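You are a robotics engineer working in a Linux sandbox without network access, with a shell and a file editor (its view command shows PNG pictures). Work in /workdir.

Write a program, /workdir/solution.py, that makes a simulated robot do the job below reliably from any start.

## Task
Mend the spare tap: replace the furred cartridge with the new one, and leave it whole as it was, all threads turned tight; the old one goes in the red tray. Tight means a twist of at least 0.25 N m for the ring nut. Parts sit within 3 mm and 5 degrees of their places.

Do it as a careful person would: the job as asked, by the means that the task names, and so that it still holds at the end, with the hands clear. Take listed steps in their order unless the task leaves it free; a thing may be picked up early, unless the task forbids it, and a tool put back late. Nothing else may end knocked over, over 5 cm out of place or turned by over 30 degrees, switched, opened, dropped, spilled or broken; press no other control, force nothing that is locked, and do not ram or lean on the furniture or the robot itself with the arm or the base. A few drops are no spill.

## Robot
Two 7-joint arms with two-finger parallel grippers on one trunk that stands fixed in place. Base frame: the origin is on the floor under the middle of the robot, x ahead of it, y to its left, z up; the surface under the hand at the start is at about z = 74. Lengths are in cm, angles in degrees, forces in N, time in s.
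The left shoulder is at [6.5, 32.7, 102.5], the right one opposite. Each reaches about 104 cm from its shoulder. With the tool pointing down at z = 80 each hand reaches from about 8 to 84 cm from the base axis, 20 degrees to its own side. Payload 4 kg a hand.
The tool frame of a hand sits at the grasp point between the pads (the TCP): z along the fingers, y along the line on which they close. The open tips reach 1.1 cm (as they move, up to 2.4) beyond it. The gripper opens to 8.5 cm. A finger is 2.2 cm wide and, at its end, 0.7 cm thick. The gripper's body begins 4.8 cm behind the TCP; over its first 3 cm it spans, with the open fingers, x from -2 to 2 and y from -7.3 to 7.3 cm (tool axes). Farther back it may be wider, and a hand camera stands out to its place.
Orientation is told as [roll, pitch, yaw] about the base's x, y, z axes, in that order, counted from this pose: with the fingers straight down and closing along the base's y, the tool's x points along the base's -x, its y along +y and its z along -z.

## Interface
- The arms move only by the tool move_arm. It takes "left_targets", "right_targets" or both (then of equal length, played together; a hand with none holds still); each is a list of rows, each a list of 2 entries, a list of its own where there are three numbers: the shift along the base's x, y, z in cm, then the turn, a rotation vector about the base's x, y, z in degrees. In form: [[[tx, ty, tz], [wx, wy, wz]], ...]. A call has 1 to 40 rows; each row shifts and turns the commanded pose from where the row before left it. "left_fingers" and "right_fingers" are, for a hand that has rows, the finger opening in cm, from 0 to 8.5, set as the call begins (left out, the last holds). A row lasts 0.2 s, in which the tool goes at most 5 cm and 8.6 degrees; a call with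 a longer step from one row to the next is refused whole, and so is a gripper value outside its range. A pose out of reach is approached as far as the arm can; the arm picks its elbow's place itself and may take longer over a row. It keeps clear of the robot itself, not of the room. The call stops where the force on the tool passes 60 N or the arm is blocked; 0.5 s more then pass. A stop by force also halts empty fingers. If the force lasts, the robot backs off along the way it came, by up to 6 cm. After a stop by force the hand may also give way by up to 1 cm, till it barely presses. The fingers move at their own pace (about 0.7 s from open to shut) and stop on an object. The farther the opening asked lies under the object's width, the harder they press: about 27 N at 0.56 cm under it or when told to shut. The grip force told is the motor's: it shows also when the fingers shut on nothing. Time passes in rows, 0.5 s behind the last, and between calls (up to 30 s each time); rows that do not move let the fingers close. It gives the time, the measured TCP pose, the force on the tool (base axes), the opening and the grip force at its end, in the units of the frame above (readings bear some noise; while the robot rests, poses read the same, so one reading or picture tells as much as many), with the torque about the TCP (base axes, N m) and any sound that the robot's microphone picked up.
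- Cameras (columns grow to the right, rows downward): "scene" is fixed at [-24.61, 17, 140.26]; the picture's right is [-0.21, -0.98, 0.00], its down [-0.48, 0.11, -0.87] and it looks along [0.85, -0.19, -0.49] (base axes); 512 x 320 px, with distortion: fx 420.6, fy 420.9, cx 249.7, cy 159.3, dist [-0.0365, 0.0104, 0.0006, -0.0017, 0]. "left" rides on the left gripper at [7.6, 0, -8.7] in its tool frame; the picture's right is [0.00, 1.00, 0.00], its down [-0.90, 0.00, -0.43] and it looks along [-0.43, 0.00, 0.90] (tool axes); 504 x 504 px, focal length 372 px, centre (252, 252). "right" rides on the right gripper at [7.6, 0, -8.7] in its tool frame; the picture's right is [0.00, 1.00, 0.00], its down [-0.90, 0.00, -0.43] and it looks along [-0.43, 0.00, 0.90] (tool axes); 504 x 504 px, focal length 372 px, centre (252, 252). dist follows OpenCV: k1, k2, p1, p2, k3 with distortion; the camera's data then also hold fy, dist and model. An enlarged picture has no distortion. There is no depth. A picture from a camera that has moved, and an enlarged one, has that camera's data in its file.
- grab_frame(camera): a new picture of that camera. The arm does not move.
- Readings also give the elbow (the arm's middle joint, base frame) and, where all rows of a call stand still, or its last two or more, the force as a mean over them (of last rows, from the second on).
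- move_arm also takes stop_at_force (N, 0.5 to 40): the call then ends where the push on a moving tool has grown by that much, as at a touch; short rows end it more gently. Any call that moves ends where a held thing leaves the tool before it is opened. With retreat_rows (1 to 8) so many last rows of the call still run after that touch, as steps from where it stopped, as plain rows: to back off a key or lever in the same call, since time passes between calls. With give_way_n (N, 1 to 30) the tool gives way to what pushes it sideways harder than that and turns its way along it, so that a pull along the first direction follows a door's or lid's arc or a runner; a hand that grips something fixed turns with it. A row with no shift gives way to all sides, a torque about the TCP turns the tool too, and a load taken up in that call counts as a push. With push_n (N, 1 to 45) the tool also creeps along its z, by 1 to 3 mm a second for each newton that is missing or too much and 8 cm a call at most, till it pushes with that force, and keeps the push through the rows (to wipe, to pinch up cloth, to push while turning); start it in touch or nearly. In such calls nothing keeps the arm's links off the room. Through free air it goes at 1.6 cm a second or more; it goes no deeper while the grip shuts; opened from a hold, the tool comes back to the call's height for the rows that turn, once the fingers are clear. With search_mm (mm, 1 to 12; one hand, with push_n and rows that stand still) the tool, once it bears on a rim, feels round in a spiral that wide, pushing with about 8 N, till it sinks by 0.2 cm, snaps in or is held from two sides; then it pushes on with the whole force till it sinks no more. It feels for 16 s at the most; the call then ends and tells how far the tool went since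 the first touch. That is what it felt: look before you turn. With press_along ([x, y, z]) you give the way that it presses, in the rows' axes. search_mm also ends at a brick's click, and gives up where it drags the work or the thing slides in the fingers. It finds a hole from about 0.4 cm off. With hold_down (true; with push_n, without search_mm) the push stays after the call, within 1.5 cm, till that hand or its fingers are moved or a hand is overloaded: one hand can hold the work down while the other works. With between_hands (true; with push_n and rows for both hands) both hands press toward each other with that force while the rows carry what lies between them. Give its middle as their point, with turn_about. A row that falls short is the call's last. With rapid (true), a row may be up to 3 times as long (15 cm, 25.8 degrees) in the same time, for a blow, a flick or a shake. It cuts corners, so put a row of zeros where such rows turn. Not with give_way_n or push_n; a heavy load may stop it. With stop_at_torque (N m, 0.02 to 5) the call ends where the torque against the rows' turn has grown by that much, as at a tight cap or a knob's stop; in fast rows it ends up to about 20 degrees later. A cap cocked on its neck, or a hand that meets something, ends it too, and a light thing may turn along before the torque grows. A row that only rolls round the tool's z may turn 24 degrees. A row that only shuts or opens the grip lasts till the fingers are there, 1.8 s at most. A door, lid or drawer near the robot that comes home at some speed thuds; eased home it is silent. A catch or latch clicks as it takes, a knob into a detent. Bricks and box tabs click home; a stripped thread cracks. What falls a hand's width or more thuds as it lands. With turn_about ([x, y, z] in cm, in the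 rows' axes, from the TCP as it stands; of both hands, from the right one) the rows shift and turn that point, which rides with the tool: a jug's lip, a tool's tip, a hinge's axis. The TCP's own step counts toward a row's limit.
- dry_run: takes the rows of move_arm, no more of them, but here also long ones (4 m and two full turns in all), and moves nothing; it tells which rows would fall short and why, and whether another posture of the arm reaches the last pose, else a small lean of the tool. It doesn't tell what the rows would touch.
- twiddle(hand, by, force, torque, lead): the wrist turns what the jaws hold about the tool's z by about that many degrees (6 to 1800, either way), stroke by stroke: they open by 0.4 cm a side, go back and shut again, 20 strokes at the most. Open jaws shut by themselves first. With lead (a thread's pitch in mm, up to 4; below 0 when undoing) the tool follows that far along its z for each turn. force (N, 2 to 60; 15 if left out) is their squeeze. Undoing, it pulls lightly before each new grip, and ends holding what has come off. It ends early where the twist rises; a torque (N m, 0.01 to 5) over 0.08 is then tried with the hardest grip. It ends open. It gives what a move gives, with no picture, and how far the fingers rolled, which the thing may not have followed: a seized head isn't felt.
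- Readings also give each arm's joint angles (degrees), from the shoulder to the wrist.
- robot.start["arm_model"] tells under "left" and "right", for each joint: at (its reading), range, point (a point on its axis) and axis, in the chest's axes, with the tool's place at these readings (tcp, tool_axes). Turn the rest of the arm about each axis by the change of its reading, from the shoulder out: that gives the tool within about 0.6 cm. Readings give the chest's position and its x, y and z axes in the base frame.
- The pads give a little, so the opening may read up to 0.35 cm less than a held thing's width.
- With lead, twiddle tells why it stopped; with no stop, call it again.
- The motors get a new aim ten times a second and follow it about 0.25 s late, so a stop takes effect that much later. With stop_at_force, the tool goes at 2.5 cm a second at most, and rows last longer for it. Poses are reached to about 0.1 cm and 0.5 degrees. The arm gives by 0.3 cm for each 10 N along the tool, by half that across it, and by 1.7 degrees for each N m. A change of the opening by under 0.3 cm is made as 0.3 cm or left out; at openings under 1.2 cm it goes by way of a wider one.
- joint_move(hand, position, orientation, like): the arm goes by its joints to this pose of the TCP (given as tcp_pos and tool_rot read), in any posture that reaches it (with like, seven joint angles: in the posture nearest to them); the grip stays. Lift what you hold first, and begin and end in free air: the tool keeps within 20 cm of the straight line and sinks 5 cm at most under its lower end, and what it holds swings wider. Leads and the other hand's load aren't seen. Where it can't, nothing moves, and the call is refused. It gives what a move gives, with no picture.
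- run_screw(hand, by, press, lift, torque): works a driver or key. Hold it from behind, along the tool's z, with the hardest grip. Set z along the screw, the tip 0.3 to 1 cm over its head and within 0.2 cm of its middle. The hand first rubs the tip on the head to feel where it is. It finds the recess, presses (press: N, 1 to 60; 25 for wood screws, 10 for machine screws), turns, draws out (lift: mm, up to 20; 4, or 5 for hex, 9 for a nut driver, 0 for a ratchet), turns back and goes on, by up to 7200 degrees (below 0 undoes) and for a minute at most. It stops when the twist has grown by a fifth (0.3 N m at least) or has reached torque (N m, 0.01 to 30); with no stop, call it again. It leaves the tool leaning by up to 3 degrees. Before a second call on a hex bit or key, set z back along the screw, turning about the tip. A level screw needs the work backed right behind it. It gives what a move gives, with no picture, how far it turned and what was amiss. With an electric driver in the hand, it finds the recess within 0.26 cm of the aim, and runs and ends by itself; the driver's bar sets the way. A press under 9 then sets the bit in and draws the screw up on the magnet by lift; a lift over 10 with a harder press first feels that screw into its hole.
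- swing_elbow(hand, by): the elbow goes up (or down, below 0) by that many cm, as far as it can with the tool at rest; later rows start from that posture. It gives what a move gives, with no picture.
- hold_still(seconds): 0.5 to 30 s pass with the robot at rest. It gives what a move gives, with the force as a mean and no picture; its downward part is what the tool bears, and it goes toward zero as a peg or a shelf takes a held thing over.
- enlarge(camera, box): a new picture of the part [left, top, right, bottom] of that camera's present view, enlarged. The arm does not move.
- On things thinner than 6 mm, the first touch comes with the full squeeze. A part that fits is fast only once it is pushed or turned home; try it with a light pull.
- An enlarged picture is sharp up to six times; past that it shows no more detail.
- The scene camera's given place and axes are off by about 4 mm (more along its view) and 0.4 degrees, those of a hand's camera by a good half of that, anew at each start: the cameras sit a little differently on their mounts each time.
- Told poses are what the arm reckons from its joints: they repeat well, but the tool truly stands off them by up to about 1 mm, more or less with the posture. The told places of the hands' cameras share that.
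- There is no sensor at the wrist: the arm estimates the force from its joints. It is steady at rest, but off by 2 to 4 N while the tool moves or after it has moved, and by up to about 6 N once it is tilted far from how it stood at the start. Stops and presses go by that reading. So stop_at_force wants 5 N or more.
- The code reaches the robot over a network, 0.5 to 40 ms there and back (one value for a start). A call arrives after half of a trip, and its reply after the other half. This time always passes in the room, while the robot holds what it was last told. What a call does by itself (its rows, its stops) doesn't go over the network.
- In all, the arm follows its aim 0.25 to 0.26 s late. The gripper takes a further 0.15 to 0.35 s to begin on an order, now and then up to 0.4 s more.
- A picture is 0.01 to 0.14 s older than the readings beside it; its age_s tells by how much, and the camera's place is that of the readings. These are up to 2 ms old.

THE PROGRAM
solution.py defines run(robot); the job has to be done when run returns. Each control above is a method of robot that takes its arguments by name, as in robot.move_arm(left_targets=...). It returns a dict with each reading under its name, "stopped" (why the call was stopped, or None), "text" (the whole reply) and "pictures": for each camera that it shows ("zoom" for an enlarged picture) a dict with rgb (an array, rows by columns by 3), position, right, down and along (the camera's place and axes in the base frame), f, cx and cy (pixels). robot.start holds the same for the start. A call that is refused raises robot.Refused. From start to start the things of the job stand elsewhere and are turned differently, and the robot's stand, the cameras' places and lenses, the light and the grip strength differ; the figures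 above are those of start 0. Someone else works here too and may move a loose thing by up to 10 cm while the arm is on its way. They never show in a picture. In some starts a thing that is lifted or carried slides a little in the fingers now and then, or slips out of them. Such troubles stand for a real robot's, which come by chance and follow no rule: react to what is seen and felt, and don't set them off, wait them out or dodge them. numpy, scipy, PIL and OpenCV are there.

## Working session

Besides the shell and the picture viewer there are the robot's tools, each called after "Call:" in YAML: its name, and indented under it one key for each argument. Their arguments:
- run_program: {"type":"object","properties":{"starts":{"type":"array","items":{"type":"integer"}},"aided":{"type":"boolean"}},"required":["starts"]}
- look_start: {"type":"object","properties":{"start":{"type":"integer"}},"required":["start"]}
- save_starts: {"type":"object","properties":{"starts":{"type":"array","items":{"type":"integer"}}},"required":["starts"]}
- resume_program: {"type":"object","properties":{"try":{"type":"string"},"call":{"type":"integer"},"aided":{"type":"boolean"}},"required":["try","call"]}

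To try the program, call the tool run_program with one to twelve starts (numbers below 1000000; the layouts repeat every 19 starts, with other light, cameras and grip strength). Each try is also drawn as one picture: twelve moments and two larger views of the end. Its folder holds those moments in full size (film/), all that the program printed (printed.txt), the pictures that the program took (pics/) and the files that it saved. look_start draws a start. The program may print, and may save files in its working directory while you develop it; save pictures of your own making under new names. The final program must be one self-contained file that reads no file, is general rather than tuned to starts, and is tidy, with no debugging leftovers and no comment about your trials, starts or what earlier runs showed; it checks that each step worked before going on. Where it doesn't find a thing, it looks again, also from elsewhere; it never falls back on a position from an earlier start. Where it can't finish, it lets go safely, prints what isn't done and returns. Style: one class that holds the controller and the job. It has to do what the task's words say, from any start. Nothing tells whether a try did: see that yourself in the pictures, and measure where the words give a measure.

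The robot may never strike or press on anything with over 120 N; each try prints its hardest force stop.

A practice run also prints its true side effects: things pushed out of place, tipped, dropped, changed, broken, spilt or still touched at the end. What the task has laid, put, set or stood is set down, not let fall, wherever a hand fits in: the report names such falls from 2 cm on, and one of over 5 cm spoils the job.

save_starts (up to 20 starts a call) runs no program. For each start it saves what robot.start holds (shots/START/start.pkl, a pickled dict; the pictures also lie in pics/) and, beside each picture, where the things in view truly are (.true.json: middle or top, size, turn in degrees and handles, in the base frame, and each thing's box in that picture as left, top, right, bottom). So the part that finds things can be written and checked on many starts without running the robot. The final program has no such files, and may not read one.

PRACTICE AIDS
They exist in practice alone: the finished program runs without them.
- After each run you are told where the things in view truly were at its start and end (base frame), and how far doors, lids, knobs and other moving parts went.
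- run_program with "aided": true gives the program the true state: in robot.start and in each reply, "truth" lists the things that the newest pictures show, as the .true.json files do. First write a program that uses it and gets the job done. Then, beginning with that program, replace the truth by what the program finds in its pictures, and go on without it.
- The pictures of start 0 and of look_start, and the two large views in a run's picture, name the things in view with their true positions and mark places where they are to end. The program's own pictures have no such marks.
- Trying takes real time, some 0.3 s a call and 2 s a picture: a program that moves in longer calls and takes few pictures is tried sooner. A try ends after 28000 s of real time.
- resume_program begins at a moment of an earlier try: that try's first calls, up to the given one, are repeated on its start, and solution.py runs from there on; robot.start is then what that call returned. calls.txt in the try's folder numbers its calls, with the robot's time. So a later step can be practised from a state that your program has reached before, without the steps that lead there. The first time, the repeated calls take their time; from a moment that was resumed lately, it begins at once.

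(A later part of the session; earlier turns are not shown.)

Call:
run_program:
  starts: [112,113,114,115,116,117,118,119,120,121,122,123]

```text
start 112: the program ran to its end; ended at 530 s after 294 calls; force stops 0; side effects: none; picture: runs/045_start112/film.png
truly, at the start (base frame, cm): new cartridge middle [37.6, 0.3, 77.4], turned -169.0 degrees; ring nut middle [51.0, 0.1, 83.3], turned -45.0 degrees; tap lever middle [48.5, -2.4, 87.4], turned -45.0 degrees; red tray top [63.8, -6.0, 74.4], turned 128.0 degrees; blue caramel jar middle [65.8, -19.7, 76.2], turned -45.0 degrees; red tray middle [63.8, -6.0, 75.1], turned 128.0 degrees
truly, at the end (base frame, cm): new cartridge middle [51.0, 0.1, 83.8], turned -175.0 degrees; ring nut middle [51.0, 0.1, 83.3], turned 81.0 degrees; tap lever middle [48.5, -2.4, 87.4], turned -45.0 degrees; furred cartridge middle [63.9, -6.0, 77.8], turned -77.0 degrees; red tray top [63.8, -6.0, 74.4], turned 128.0 degrees
truly, parts that move: brown carton left wall turns from 90 (shut) to 0 (open) degrees: 2 at the start, 2 to 2 on the way, 2 at the end; brown carton left bottom flap turns from 90 (shut) to 0 (open) degrees: 0 at the start, 0 to 0 on the way, 0 at the end; brown carton left top flap turns from 90 (shut) to 0 (open) degrees: 0 at the start, 0 to 0 on the way, 0 at the end; brown carton front bottom flap turns from 90 (shut) to 0 (open) degrees: 0 at the start, 0 to 0 on the way, 0 at the end; brown carton front top flap turns from 90 (shut) to 0 (open) degrees: 0 at the start, 0 to 0 on the way, 0 at the end; brown carton back bottom flap turns from 90 (shut) to 0 (open) degrees: 0 at the start, 0 to 0 on the way, 0 at the end; brown carton back wall turns from 90 (shut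) to 0 (open) degrees: 178 at the start, 178 to 178 on the way, 178 at the end
The tap is mended.

start 113: the program ran to its end; ended at 552 s after 318 calls; force stops 0; side effects: none; picture: runs/045_start113/film.png
truly, at the start (base frame, cm): new cartridge middle [44.4, -10.0, 77.4], turned -149.0 degrees; ring nut middle [43.9, 0.1, 83.3], turned -45.0 degrees; tap lever middle [41.4, -2.4, 87.4], turned -45.0 degrees; red tray top [54.8, -3.3, 74.4], turned -127.0 degrees; mixer tap leaflet middle [72.1, 16.4, 87.3], turned -40.0 degrees; red tray middle [54.8, -3.3, 75.1], turned -127.0 degrees; blue caramel jar middle [58.8, -19.7, 76.2], turned -45.0 degrees
truly, at the end (base frame, cm): new cartridge middle [44.0, 0.1, 83.8], turned -154.0 degrees; ring nut middle [43.9, 0.1, 83.3], turned 93.0 degrees; tap lever middle [41.5, -2.4, 87.4], turned -44.0 degrees; furred cartridge middle [54.8, -3.3, 77.8], turned -39.0 degrees; red tray top [54.8, -3.3, 74.4], turned -127.0 degrees; striped tea towel middle [48.7, 64.2, 100.8], its own corners [[61.2, 53.0, 88.7], [38.8, 75.1, 87.4], [36.9, 75.1, 89.9], [58.5, 52.8, 88.7]], 6% lying open
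truly, parts that move: brown carton left wall turns from 90 (shut) to 0 (open) degrees: 2 at the start, 2 to 2 on the way, 2 at the end; brown carton left bottom flap turns from 90 (shut) to 0 (open) degrees: 0 at the start, 0 to 0 on the way, 0 at the end; brown carton left top flap turns from 90 (shut) to 0 (open) degrees: 0 at the start, 0 to 0 on the way, 0 at the end; brown carton front top flap turns from 90 (shut) to 0 (open) degrees: 0 at the start, 0 to 0 on the way, 0 at the end; brown carton front bottom flap turns from 90 (shut) to 0 (open) degrees: 0 at the start, 0 to 0 on the way, 0 at the end; brown carton back bottom flap turns from 90 (shut) to 0 (open) degrees: 0 at the start, 0 to 0 on the way, 0 at the end; brown carton back top flap turns from 90 (shut) to 0 (open) degrees: 0 at the start, 0 to 0 on the way, 0 at the end
The tap is mended.

start 114: the program ran to its end; ended at 532 s after 295 calls; force stops 0; side effects: none; picture: runs/045_start114/film.png
truly, at the start (base frame, cm): new cartridge middle [57.6, 15.6, 77.4], turned -46.0 degrees; ring nut middle [47.4, 3.6, 83.3], turned -45.0 degrees; tap lever middle [45.0, 1.1, 87.4], turned -45.0 degrees; red tray top [65.8, 7.8, 74.4], turned -45.0 degrees; blue caramel jar middle [62.3, -16.2, 76.2], turned -45.0 degrees
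truly, at the end (base frame, cm): ring nut middle [47.4, 3.6, 83.3], turned 80.0 degrees; tap lever middle [45.0, 1.1, 87.4], turned -44.0 degrees; furred cartridge middle [65.8, 7.9, 77.8], turned -171.0 degrees; red tray top [65.8, 7.8, 74.4], turned -45.0 degrees; striped tea towel middle [52.2, 67.7, 100.8], its own corners [[64.8, 56.5, 88.7], [42.3, 78.7, 87.4], [40.5, 78.6, 89.9], [62.0, 56.4, 88.7]], 6% lying open
truly, parts that move: brown carton left wall turns from 90 (shut) to 0 (open) degrees: 2 at the start, 2 to 2 on the way, 2 at the end; brown carton left bottom flap turns from 90 (shut) to 0 (open) degrees: 0 at the start, 0 to 0 on the way, 0 at the end; brown carton left top flap turns from 90 (shut) to 0 (open) degrees: 0 at the start, 0 to 0 on the way, 0 at the end; brown carton front bottom flap turns from 90 (shut) to 0 (open) degrees: 0 at the start, 0 to 0 on the way, 0 at the end; brown carton front top flap turns from 90 (shut) to 0 (open) degrees: 0 at the start, 0 to 0 on the way, 0 at the end; brown carton back wall turns from 90 (shut) to 0 (open) degrees: 178 at the start, 178 to 178 on the way, 178 at the end
The tap is mended.

start 115: the program ran to its end; ended at 535 s after 299 calls; force stops 0; side effects: none; picture: runs/045_start115/film.png
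truly, at the start (base frame, cm): new cartridge middle [63.8, -9.2, 77.4], turned -176.0 degrees; ring nut middle [58.1, 0.1, 83.3], turned -45.0 degrees; tap lever middle [55.6, -2.4, 87.4], turned -45.0 degrees; red tray top [76.4, 4.3, 74.4], turned -45.0 degrees
truly, at the end (base frame, cm): ring nut middle [58.1, 0.1, 83.3], turned 20.0 degrees; tap lever middle [55.6, -2.4, 87.4], turned -45.0 degrees; furred cartridge middle [76.4, 4.5, 77.8], turned -45.0 degrees; red tray top [76.4, 4.3, 74.4], turned -45.0 degrees
truly, parts that move: brown carton left wall turns from 90 (shut) to 0 (open) degrees: 2 at the start, 2 to 2 on the way, 2 at the end; brown carton left bottom flap turns from 90 (shut) to 0 (open) degrees: 0 at the start, 0 to 0 on the way, 0 at the end; brown carton left top flap turns from 90 (shut) to 0 (open) degrees: 0 at the start, 0 to 0 on the way, 0 at the end; brown carton front bottom flap turns from 90 (shut) to 0 (open) degrees: 0 at the start, 0 to 0 on the way, 0 at the end; brown carton front top flap turns from 90 (shut) to 0 (open) degrees: 0 at the start, 0 to 0 on the way, 0 at the end
The tap is mended.

start 116: the program ran to its end; ended at 541 s after 296 calls; force stops 0; side effects: none; picture: runs/045_start116/film.png
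truly, at the start (base frame, cm): new cartridge middle [57.7, 5.3, 77.4], turned 125.0 degrees; ring nut middle [51.0, 0.1, 83.3], turned -45.0 degrees; tap lever middle [48.5, -2.4, 87.4], turned -45.0 degrees; red tray top [69.4, 4.3, 74.4], turned -45.0 degrees; blue caramel jar middle [65.8, -19.7, 76.2], turned -45.0 degrees
truly, at the end (base frame, cm): ring nut middle [51.0, 0.1, 83.3], turned 115.0 degrees; tap lever middle [48.5, -2.4, 87.4], turned -45.0 degrees; furred cartridge middle [69.5, 4.2, 77.8], turned -85.0 degrees; red tray top [69.4, 4.3, 74.4], turned -45.0 degrees; striped tea towel middle [55.7, 64.2, 100.8], its own corners [[68.3, 53.0, 88.7], [45.9, 75.1, 87.4], [44.0, 75.1, 89.9], [65.5, 52.8, 88.7]], 6% lying open
truly, parts that move: brown carton left wall turns from 90 (shut) to 0 (open) degrees: 2 at the start, 2 to 2 on the way, 2 at the end; brown carton left bottom flap turns from 90 (shut) to 0 (open) degrees: 0 at the start, 0 to 0 on the way, 0 at the end; brown carton left top flap turns from 90 (shut) to 0 (open) degrees: 0 at the start, 0 to 0 on the way, 0 at the end; brown carton front bottom flap turns from 90 (shut) to 0 (open) degrees: 0 at the start, 0 to 0 on the way, 0 at the end; brown carton front top flap turns from 90 (shut) to 0 (open) degrees: 0 at the start, 0 to 0 on the way, 0 at the end
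The tap is mended.

start 117: the program ran to its end; ended at 603 s after 308 calls; force stops 0; side effects: none; picture: runs/045_start117/film.png
truly, at the start (base frame, cm): new cartridge middle [46.2, 8.7, 77.4], turned -157.0 degrees; ring nut middle [51.0, 0.1, 83.3], turned -45.0 degrees; tap lever middle [48.5, -2.4, 87.4], turned -45.0 degrees; red tray top [69.4, 4.3, 74.4], turned -45.0 degrees
truly, at the end (base frame, cm): ring nut middle [51.0, 0.1, 83.3], turned -41.0 degrees; tap lever middle [48.5, -2.3, 87.4], turned -46.0 degrees; furred cartridge middle [69.5, 4.3, 77.8], turned -45.0 degrees; red tray top [69.4, 4.3, 74.4], turned -45.0 degrees; striped tea towel middle [55.7, 64.2, 100.8], its own corners [[68.3, 53.0, 88.7], [45.9, 75.1, 87.4], [44.0, 75.1, 89.9], [65.5, 52.9, 88.7]], 6% lying open
truly, parts that move: brown carton left wall turns from 90 (shut) to 0 (open) degrees: 2 at the start, 2 to 2 on the way, 2 at the end; brown carton left bottom flap turns from 90 (shut) to 0 (open) degrees: 0 at the start, 0 to 0 on the way, 0 at the end; brown carton left top flap turns from 90 (shut) to 0 (open) degrees: 0 at the start, 0 to 0 on the way, 0 at the end; brown carton front bottom flap turns from 90 (shut) to 0 (open) degrees: 0 at the start, 0 to 0 on the way, 0 at the end; brown carton front top flap turns from 90 (shut) to 0 (open) degrees: 0 at the start, 0 to 0 on the way, 0 at the end
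The tap is mended.

start 118: the program ran to its end; ended at 532 s after 295 calls; force stops 0; side effects: none; picture: runs/045_start118/film.png
truly, at the start (base frame, cm): new cartridge middle [48.8, -8.4, 77.4], turned -16.0 degrees; ring nut middle [41.0, 1.1, 83.3], turned 0.0 degrees; tap lever middle [41.0, -2.4, 87.4], turned 0.0 degrees; red tray top [50.1, 8.3, 74.4], turned 122.0 degrees; mixer tap leaflet middle [49.4, 35.5, 87.3], turned 2.0 degrees; red tray middle [50.1, 8.3, 75.1], turned 122.0 degrees; blue caramel jar middle [65.5, -2.4, 76.2], turned 0.0 degrees
truly, at the end (base frame, cm): ring nut middle [41.0, 1.1, 83.3], turned 143.0 degrees; tap lever middle [41.1, -2.4, 87.4], turned 1.0 degrees; furred cartridge middle [49.9, 8.3, 77.8], turned 5.0 degrees; red tray top [50.1, 8.3, 74.4], turned 121.0 degrees; striped tea towel middle [-1.0, 49.8, 100.8], its own corners [[15.8, 50.8, 88.7], [-15.7, 50.6, 87.4], [-17.0, 49.2, 89.9], [14.0, 48.7, 88.7]], 6% lying open; mixer tap leaflet middle [49.4, 35.5, 87.3], turned 2.0 degrees
truly, parts that move: brown carton left wall turns from 90 (shut) to 0 (open) degrees: 2 at the start, 2 to 2 on the way, 2 at the end; brown carton left bottom flap turns from 90 (shut) to 0 (open) degrees: 0 at the start, 0 to 0 on the way, 0 at the end; brown carton left top flap turns from 90 (shut) to 0 (open) degrees: 0 at the start, 0 to 0 on the way, 0 at the end; brown carton front bottom flap turns from 90 (shut) to 0 (open) degrees: 0 at the start, 0 to 0 on the way, 0 at the end; brown carton front top flap turns from 90 (shut) to 0 (open) degrees: 0 at the start, 0 to 0 on the way, 0 at the end; brown carton back bottom flap turns from 90 (shut) to 0 (open) degrees: 0 at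 the start, 0 to 0 on the way, 0 at the end; brown carton back wall turns from 90 (shut) to 0 (open) degrees: 178 at the start, 178 to 178 on the way, 178 at the end
The tap is mended.

start 119: the program ran to its end; ended at 563 s after 306 calls; force stops 0; side effects: none; picture: runs/045_start119/film.png
truly, at the start (base frame, cm): new cartridge middle [53.4, -8.0, 77.4], turned -31.0 degrees; ring nut middle [43.9, 0.1, 83.3], turned -45.0 degrees; tap lever middle [41.4, -2.4, 87.4], turned -45.0 degrees; red tray top [62.3, 4.3, 74.4], turned -45.0 degrees; blue caramel jar middle [58.8, -19.7, 76.2], turned -45.0 degrees; red jam jar middle [65.8, -12.7, 76.2], turned -45.0 degrees; mixer tap leaflet middle [73.8, 18.8, 87.3], turned -43.0 degrees; red tray middle [62.3, 4.3, 75.1], turned -45.0 degrees; brown carton left bottom flap middle [66.4, -31.9, 74.8], turned to 0.0 degrees (shut 90.0, open 0.0); brown carton left wall middle [72.5, -25.7, 74.8], turned to 2.0 degrees (shut 90.0, open 0.0)
truly, at the end (base frame, cm): ring nut middle [43.9, 0.1, 83.3], turned 75.0 degrees; tap lever middle [41.4, -2.4, 87.4], turned -45.0 degrees; furred cartridge middle [62.3, 4.4, 77.8], turned -54.0 degrees; red tray top [62.3, 4.3, 74.4], turned -45.0 degrees
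truly, parts that move: brown carton left bottom flap turns from 90 (shut) to 0 (open) degrees: 0 at the start, 0 to 0 on the way, 0 at the end; brown carton left wall turns from 90 (shut) to 0 (open) degrees: 2 at the start, 2 to 2 on the way, 2 at the end; brown carton left top flap turns from 90 (shut) to 0 (open) degrees: 0 at the start, 0 to 0 on the way, 0 at the end; brown carton front bottom flap turns from 90 (shut) to 0 (open) degrees: 0 at the start, 0 to 0 on the way, 0 at the end; brown carton front top flap turns from 90 (shut) to 0 (open) degrees: 0 at the start, 0 to 0 on the way, 0 at the end; brown carton back bottom flap turns from 90 (shut) to 0 (open) degrees: 0 at the start, 0 to 0 on the way, 0 at the end; brown carton back wall turns from 90 (shut) to 0 (open) degrees: 178 at the start, 178 to 178 on the way, 178 at the end
The lever: it slipped out of the fingers; trying again.
The new cartridge: it slipped out of the fingers; trying again.
The ring nut: it is no longer where it was seen; trying again.
The tap is mended.

start 120: the program ran to its end; ended at 529 s after 293 calls; force stops 0; side effects: none; picture: runs/045_start120/film.png
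truly, at the start (base frame, cm): new cartridge middle [59.5, 3.6, 77.4], turned -47.0 degrees; ring nut middle [51.0, -7.0, 83.3], turned -45.0 degrees; tap lever middle [48.5, -9.5, 87.4], turned -45.0 degrees; red tray top [63.1, -10.0, 74.4], turned 169.0 degrees
truly, at the end (base frame, cm): new cartridge middle [51.0, -7.0, 83.8], turned -52.0 degrees; ring nut middle [51.0, -7.0, 83.3], turned 109.0 degrees; tap lever middle [48.5, -9.5, 87.4], turned -46.0 degrees; furred cartridge middle [63.2, -9.9, 77.8], turned -51.0 degrees; red tray top [63.1, -10.0, 74.4], turned 169.0 degrees; striped tea towel middle [55.7, 57.1, 100.8], its own corners [[68.3, 45.9, 88.7], [45.9, 68.1, 87.4], [44.0, 68.0, 89.9], [65.5, 45.8, 88.7]], 6% lying open
truly, parts that move: brown carton left wall turns from 90 (shut) to 0 (open) degrees: 2 at the start, 2 to 2 on the way, 2 at the end; brown carton left bottom flap turns from 90 (shut) to 0 (open) degrees: 0 at the start, 0 to 0 on the way, 0 at the end; brown carton left top flap turns from 90 (shut) to 0 (open) degrees: 0 at the start, 0 to 0 on the way, 0 at the end; brown carton front top flap turns from 90 (shut) to 0 (open) degrees: 0 at the start, 0 to 0 on the way, 0 at the end; brown carton front bottom flap turns from 90 (shut) to 0 (open) degrees: 0 at the start, 0 to 0 on the way, 0 at the end; brown carton back wall turns from 90 (shut) to 0 (open) degrees: 178 at the start, 178 to 178 on the way, 178 at the end; brown carton back top flap turns from 90 (shut) to 0 (open) degrees: 0 at the start, 0 to 0 on the way, 0 at the end
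The tap is mended.

start 121: the program ran to its end; ended at 534 s after 293 calls; force stops 0; side effects: none; picture: runs/045_start121/film.png
truly, at the start (base frame, cm): new cartridge middle [44.5, 3.3, 77.4], turned 16.0 degrees; ring nut middle [43.9, -7.0, 83.3], turned -45.0 degrees; tap lever middle [41.4, -9.5, 87.4], turned -45.0 degrees; red tray top [33.0, -7.0, 74.4], turned -165.0 degrees; red tray middle [33.0, -7.0, 75.1], turned -165.0 degrees; mixer tap leaflet middle [74.9, 11.8, 87.3], turned -43.0 degrees; blue caramel jar middle [58.8, -26.8, 76.2], turned -45.0 degrees; red jam jar middle [65.8, -19.7, 76.2], turned -45.0 degrees
truly, at the end (base frame, cm): new cartridge middle [43.9, -7.0, 83.8], turned -4.0 degrees; ring nut middle [43.9, -7.0, 83.3], turned 116.0 degrees; tap lever middle [41.4, -9.5, 87.4], turned -45.0 degrees; furred cartridge middle [33.0, -7.1, 77.8], turned -50.0 degrees; red tray top [33.0, -7.0, 74.4], turned -165.0 degrees; striped tea towel middle [48.7, 57.1, 100.8], its own corners [[61.2, 45.9, 88.7], [38.8, 68.1, 87.4], [36.9, 68.0, 89.9], [58.5, 45.8, 88.7]], 6% lying open
truly, parts that move: brown carton left wall turns from 90 (shut) to 0 (open) degrees: 2 at the start, 2 to 2 on the way, 2 at the end; brown carton left bottom flap turns from 90 (shut) to 0 (open) degrees: 0 at the start, 0 to 0 on the way, 0 at the end; brown carton left top flap turns from 90 (shut) to 0 (open) degrees: 0 at the start, 0 to 0 on the way, 0 at the end; brown carton front top flap turns from 90 (shut) to 0 (open) degrees: 0 at the start, 0 to 0 on the way, 0 at the end; brown carton front bottom flap turns from 90 (shut) to 0 (open) degrees: 0 at the start, 0 to 0 on the way, 0 at the end
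The tap is mended.

start 122: the program ran to its end; ended at 533 s after 297 calls; force stops 0; side effects: none; picture: runs/045_start122/film.png
truly, at the start (base frame, cm): new cartridge middle [42.0, -9.2, 77.4], turned -30.0 degrees; ring nut middle [43.9, 0.1, 83.3], turned -45.0 degrees; tap lever middle [41.4, -2.4, 87.4], turned -45.0 degrees; red tray top [62.3, 4.3, 74.4], turned -45.0 degrees; blue caramel jar middle [58.8, -19.7, 76.2], turned -45.0 degrees; red tray middle [62.3, 4.3, 75.1], turned -45.0 degrees; mixer tap leaflet middle [75.6, 21.6, 87.3], turned -47.0 degrees; red jam jar middle [65.8, -12.7, 76.2], turned -45.0 degrees
truly, at the end (base frame, cm): ring nut middle [43.9, 0.1, 83.3], turned 45.0 degrees; tap lever middle [41.4, -2.4, 87.4], turned -45.0 degrees; furred cartridge middle [62.4, 4.3, 77.8], turned -51.0 degrees; red tray top [62.3, 4.3, 74.4], turned -45.0 degrees; striped tea towel middle [48.7, 64.2, 100.8], its own corners [[61.2, 53.0, 88.7], [38.8, 75.1, 87.4], [36.9, 75.1, 89.9], [58.5, 52.8, 88.7]], 6% lying open
truly, parts that move: brown carton left wall turns from 90 (shut) to 0 (open) degrees: 2 at the start, 2 to 2 on the way, 2 at the end; brown carton left bottom flap turns from 90 (shut) to 0 (open) degrees: 0 at the start, 0 to 0 on the way, 0 at the end; brown carton left top flap turns from 90 (shut) to 0 (open) degrees: 0 at the start, 0 to 0 on the way, 0 at the end; brown carton front bottom flap turns from 90 (shut) to 0 (open) degrees: 0 at the start, 0 to 0 on the way, 0 at the end; brown carton front top flap turns from 90 (shut) to 0 (open) degrees: 0 at the start, 0 to 0 on the way, 0 at the end; brown carton back bottom flap turns from 90 (shut) to 0 (open) degrees: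 0 at the start, 0 to 0 on the way, 0 at the end; brown carton back wall turns from 90 (shut) to 0 (open) degrees: 178 at the start, 178 to 178 on the way, 178 at the end
The tap is mended.

start 123: the program ran to its end; ended at 531 s after 294 calls; force stops 0; side effects: none; picture: runs/045_start123/film.png
truly, at the start (base frame, cm): new cartridge middle [60.3, -3.7, 77.4], turned 85.0 degrees; ring nut middle [46.0, -3.9, 83.3], turned 0.0 degrees; tap lever middle [46.0, -7.4, 87.4], turned 0.0 degrees; red tray top [43.3, 4.8, 74.4], turned -176.0 degrees; mixer tap leaflet middle [53.7, 24.8, 87.3], turned -8.0 degrees; red tray middle [43.3, 4.8, 75.1], turned -176.0 degrees; red jam jar middle [70.5, 2.6, 76.2], turned 0.0 degrees
truly, at the end (base frame, cm): new cartridge middle [46.0, -3.9, 83.8], turned 80.0 degrees; ring nut middle [46.0, -3.9, 83.3], turned 125.0 degrees; tap lever middle [46.0, -7.4, 87.4], turned 0.0 degrees; furred cartridge middle [43.5, 4.7, 77.8], turned 0.0 degrees; red tray top [43.4, 4.8, 74.4], turned -176.0 degrees; striped tea towel middle [4.0, 44.8, 100.8], its own corners [[20.8, 45.8, 88.7], [-10.7, 45.5, 87.4], [-12.0, 44.2, 89.9], [18.9, 43.7, 88.7]], 6% lying open; mixer tap leaflet middle [53.7, 24.8, 87.3], turned -8.0 degrees
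truly, parts that move: brown carton left wall turns from 90 (shut) to 0 (open) degrees: 2 at the start, 2 to 2 on the way, 2 at the end; brown carton left bottom flap turns from 90 (shut) to 0 (open) degrees: 0 at the start, 0 to 0 on the way, 0 at the end; brown carton left top flap turns from 90 (shut) to 0 (open) degrees: 0 at the start, 0 to 0 on the way, 0 at the end; brown carton front top flap turns from 90 (shut) to 0 (open) degrees: 0 at the start, 0 to 0 on the way, 0 at the end; brown carton front bottom flap turns from 90 (shut) to 0 (open) degrees: 0 at the start, 0 to 0 on the way, 0 at the end; brown carton back bottom flap turns from 90 (shut) to 0 (open) degrees: 0 at the start, 0 to 0 on the way, 0 at the end; brown carton back wall turns from 90 (shut) to 0 (open) degrees: 178 at the start, 178 to 178 on the way, 178 at the end
The tap is mended.
```

```bash
cd /workdir && ls runs/045_start117 runs/045_start117/pics | head -60; wc -l runs/045_start117/calls.txt; awk '{print}' runs/045_start117/calls.txt | cut -c1-160 | sed -n '1,12p'; python3 - <<'E'
import re
for s in (117,119):
    L=open(f'/workdir/runs/045_start{s}/calls.txt').read().splitlines()
    prev=None
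    print(s)
    for l in L:
        m=re.search(r'([\d.]+) s',l)
        if not m: continue
        t=float(m.group(1))
        if prev is not None and t-prev>9: print('  gap',round(t-prev,1),l[:140])
        prev=t
E
```

```text
runs/045_start117:
calls.txt
film
film.png
pics
printed.txt
solution.py

runs/045_start117/pics:
000_left.json
000_left.png
000_right.json
000_right.png
000_scene.json
000_scene.png
008_left.json
008_left.png
011_left.json
011_left.png
013_left.json
013_left.png
016_left.json
016_left.png
028_left.json
028_left.png
033_left.json
033_left.png
045_left.json
045_left.png
047_left.json
047_left.png
133_left.json
133_left.png
137_left.json
137_left.png
148_left.json
148_left.png
150_left.json
150_left.png
153_left.json
153_left.png
155_left.json
155_left.png
159_left.json
159_left.png
162_left.json
162_left.png
166_left.json
166_left.png
177_left.json
177_left.png
180_left.json
180_left.png
191_left.json
191_left.png
192_left.json
192_left.png
194_left.json
194_left.png
197_left.json
308 runs/045_start117/calls.txt
1 7.4 s move_arm
2 8.3 s move_arm
3 11.3 s move_arm
4 13.4 s move_arm
5 17.6 s move_arm
6 17.6 s grab_frame
7 22.3 s move_arm
8 22.4 s grab_frame
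9 26.8 s move_arm
10 26.9 s grab_frame
11 28.7 s move_arm
12 28.7 s grab_frame
117
  gap 12.2 123 232.6 s move_arm
  gap 10.0 125 242.6 s move_arm
  gap 10.9 206 404.0 s move_arm
  gap 10.3 227 455.8 s move_arm
119
  gap 11.9 25 59.9 s move_arm
  gap 9.2 237 439.6 s move_arm
```

View /workdir/runs/045_start117/film.png

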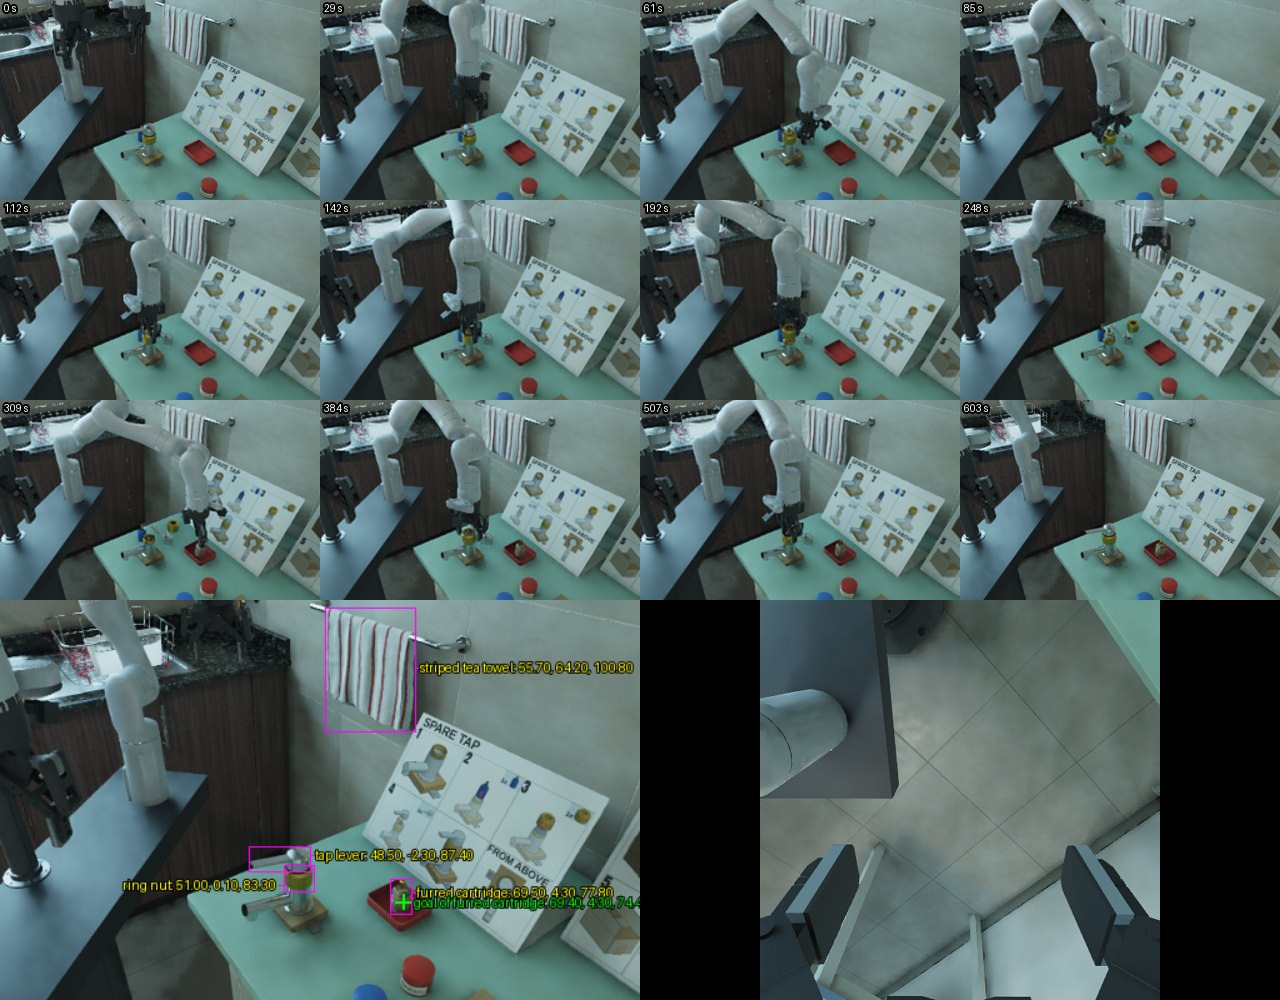

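View /workdir/runs/045_start119/film.png

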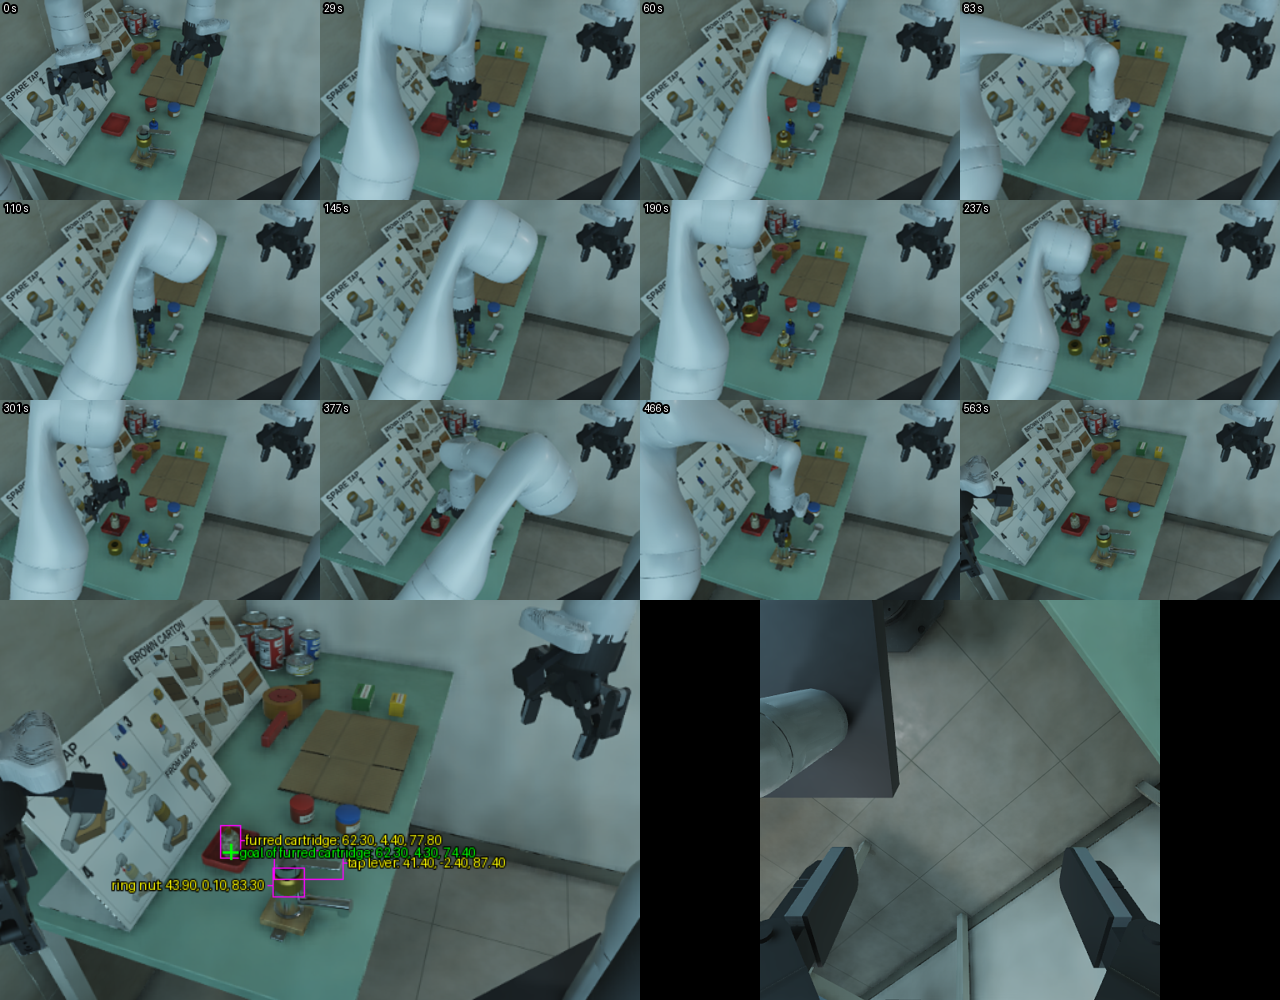

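```bash
cd /workdir && sed -n 116,152p runs/045_start117/calls.txt | tr '\n' ';'; echo; python3 - <<'E'
import cv2,glob,numpy as np
fs=[f'/workdir/runs/045_start117/pics/{n}_left.png' for n in ('133','137','148','150','153','155')]
ims=[cv2.resize(cv2.imread(f),(400,400)) for f in fs]
cv2.imwrite('/workdir/tmp/b.png',np.vstack([np.hstack(ims[:3]),np.hstack(ims[3:])]))
E
md5sum solution.py
```

```text
116 213.5 s move_arm;117 215.2 s move_arm;118 216.9 s move_arm;119 218.1 s move_arm;120 218.2 s grab_frame;121 220.4 s move_arm;122 220.4 s grab_frame;123 232.6 s move_arm;124 232.6 s grab_frame;125 242.6 s move_arm;126 242.6 s grab_frame;127 248.2 s move_arm;128 253.1 s move_arm;129 253.2 s grab_frame;130 261.8 s move_arm;131 261.8 s grab_frame;132 270.3 s move_arm;133 276.1 s move_arm;134 276.1 s grab_frame;135 278.0 s move_arm;136 280.1 s move_arm;137 282.2 s move_arm;138 283.0 s move_arm;139 283.7 s move_arm;140 285.4 s move_arm;141 289.0 s move_arm;142 290.5 s move_arm;143 292.6 s move_arm;144 292.6 s grab_frame;145 293.7 s move_arm;146 298.6 s move_arm;147 298.6 s grab_frame;148 299.6 s move_arm;149 300.3 s move_arm;150 301.1 s move_arm;151 302.8 s move_arm;152 305.4 s move_arm;
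40293dbb6180b014d76b938c5474dbbb  solution.py
```

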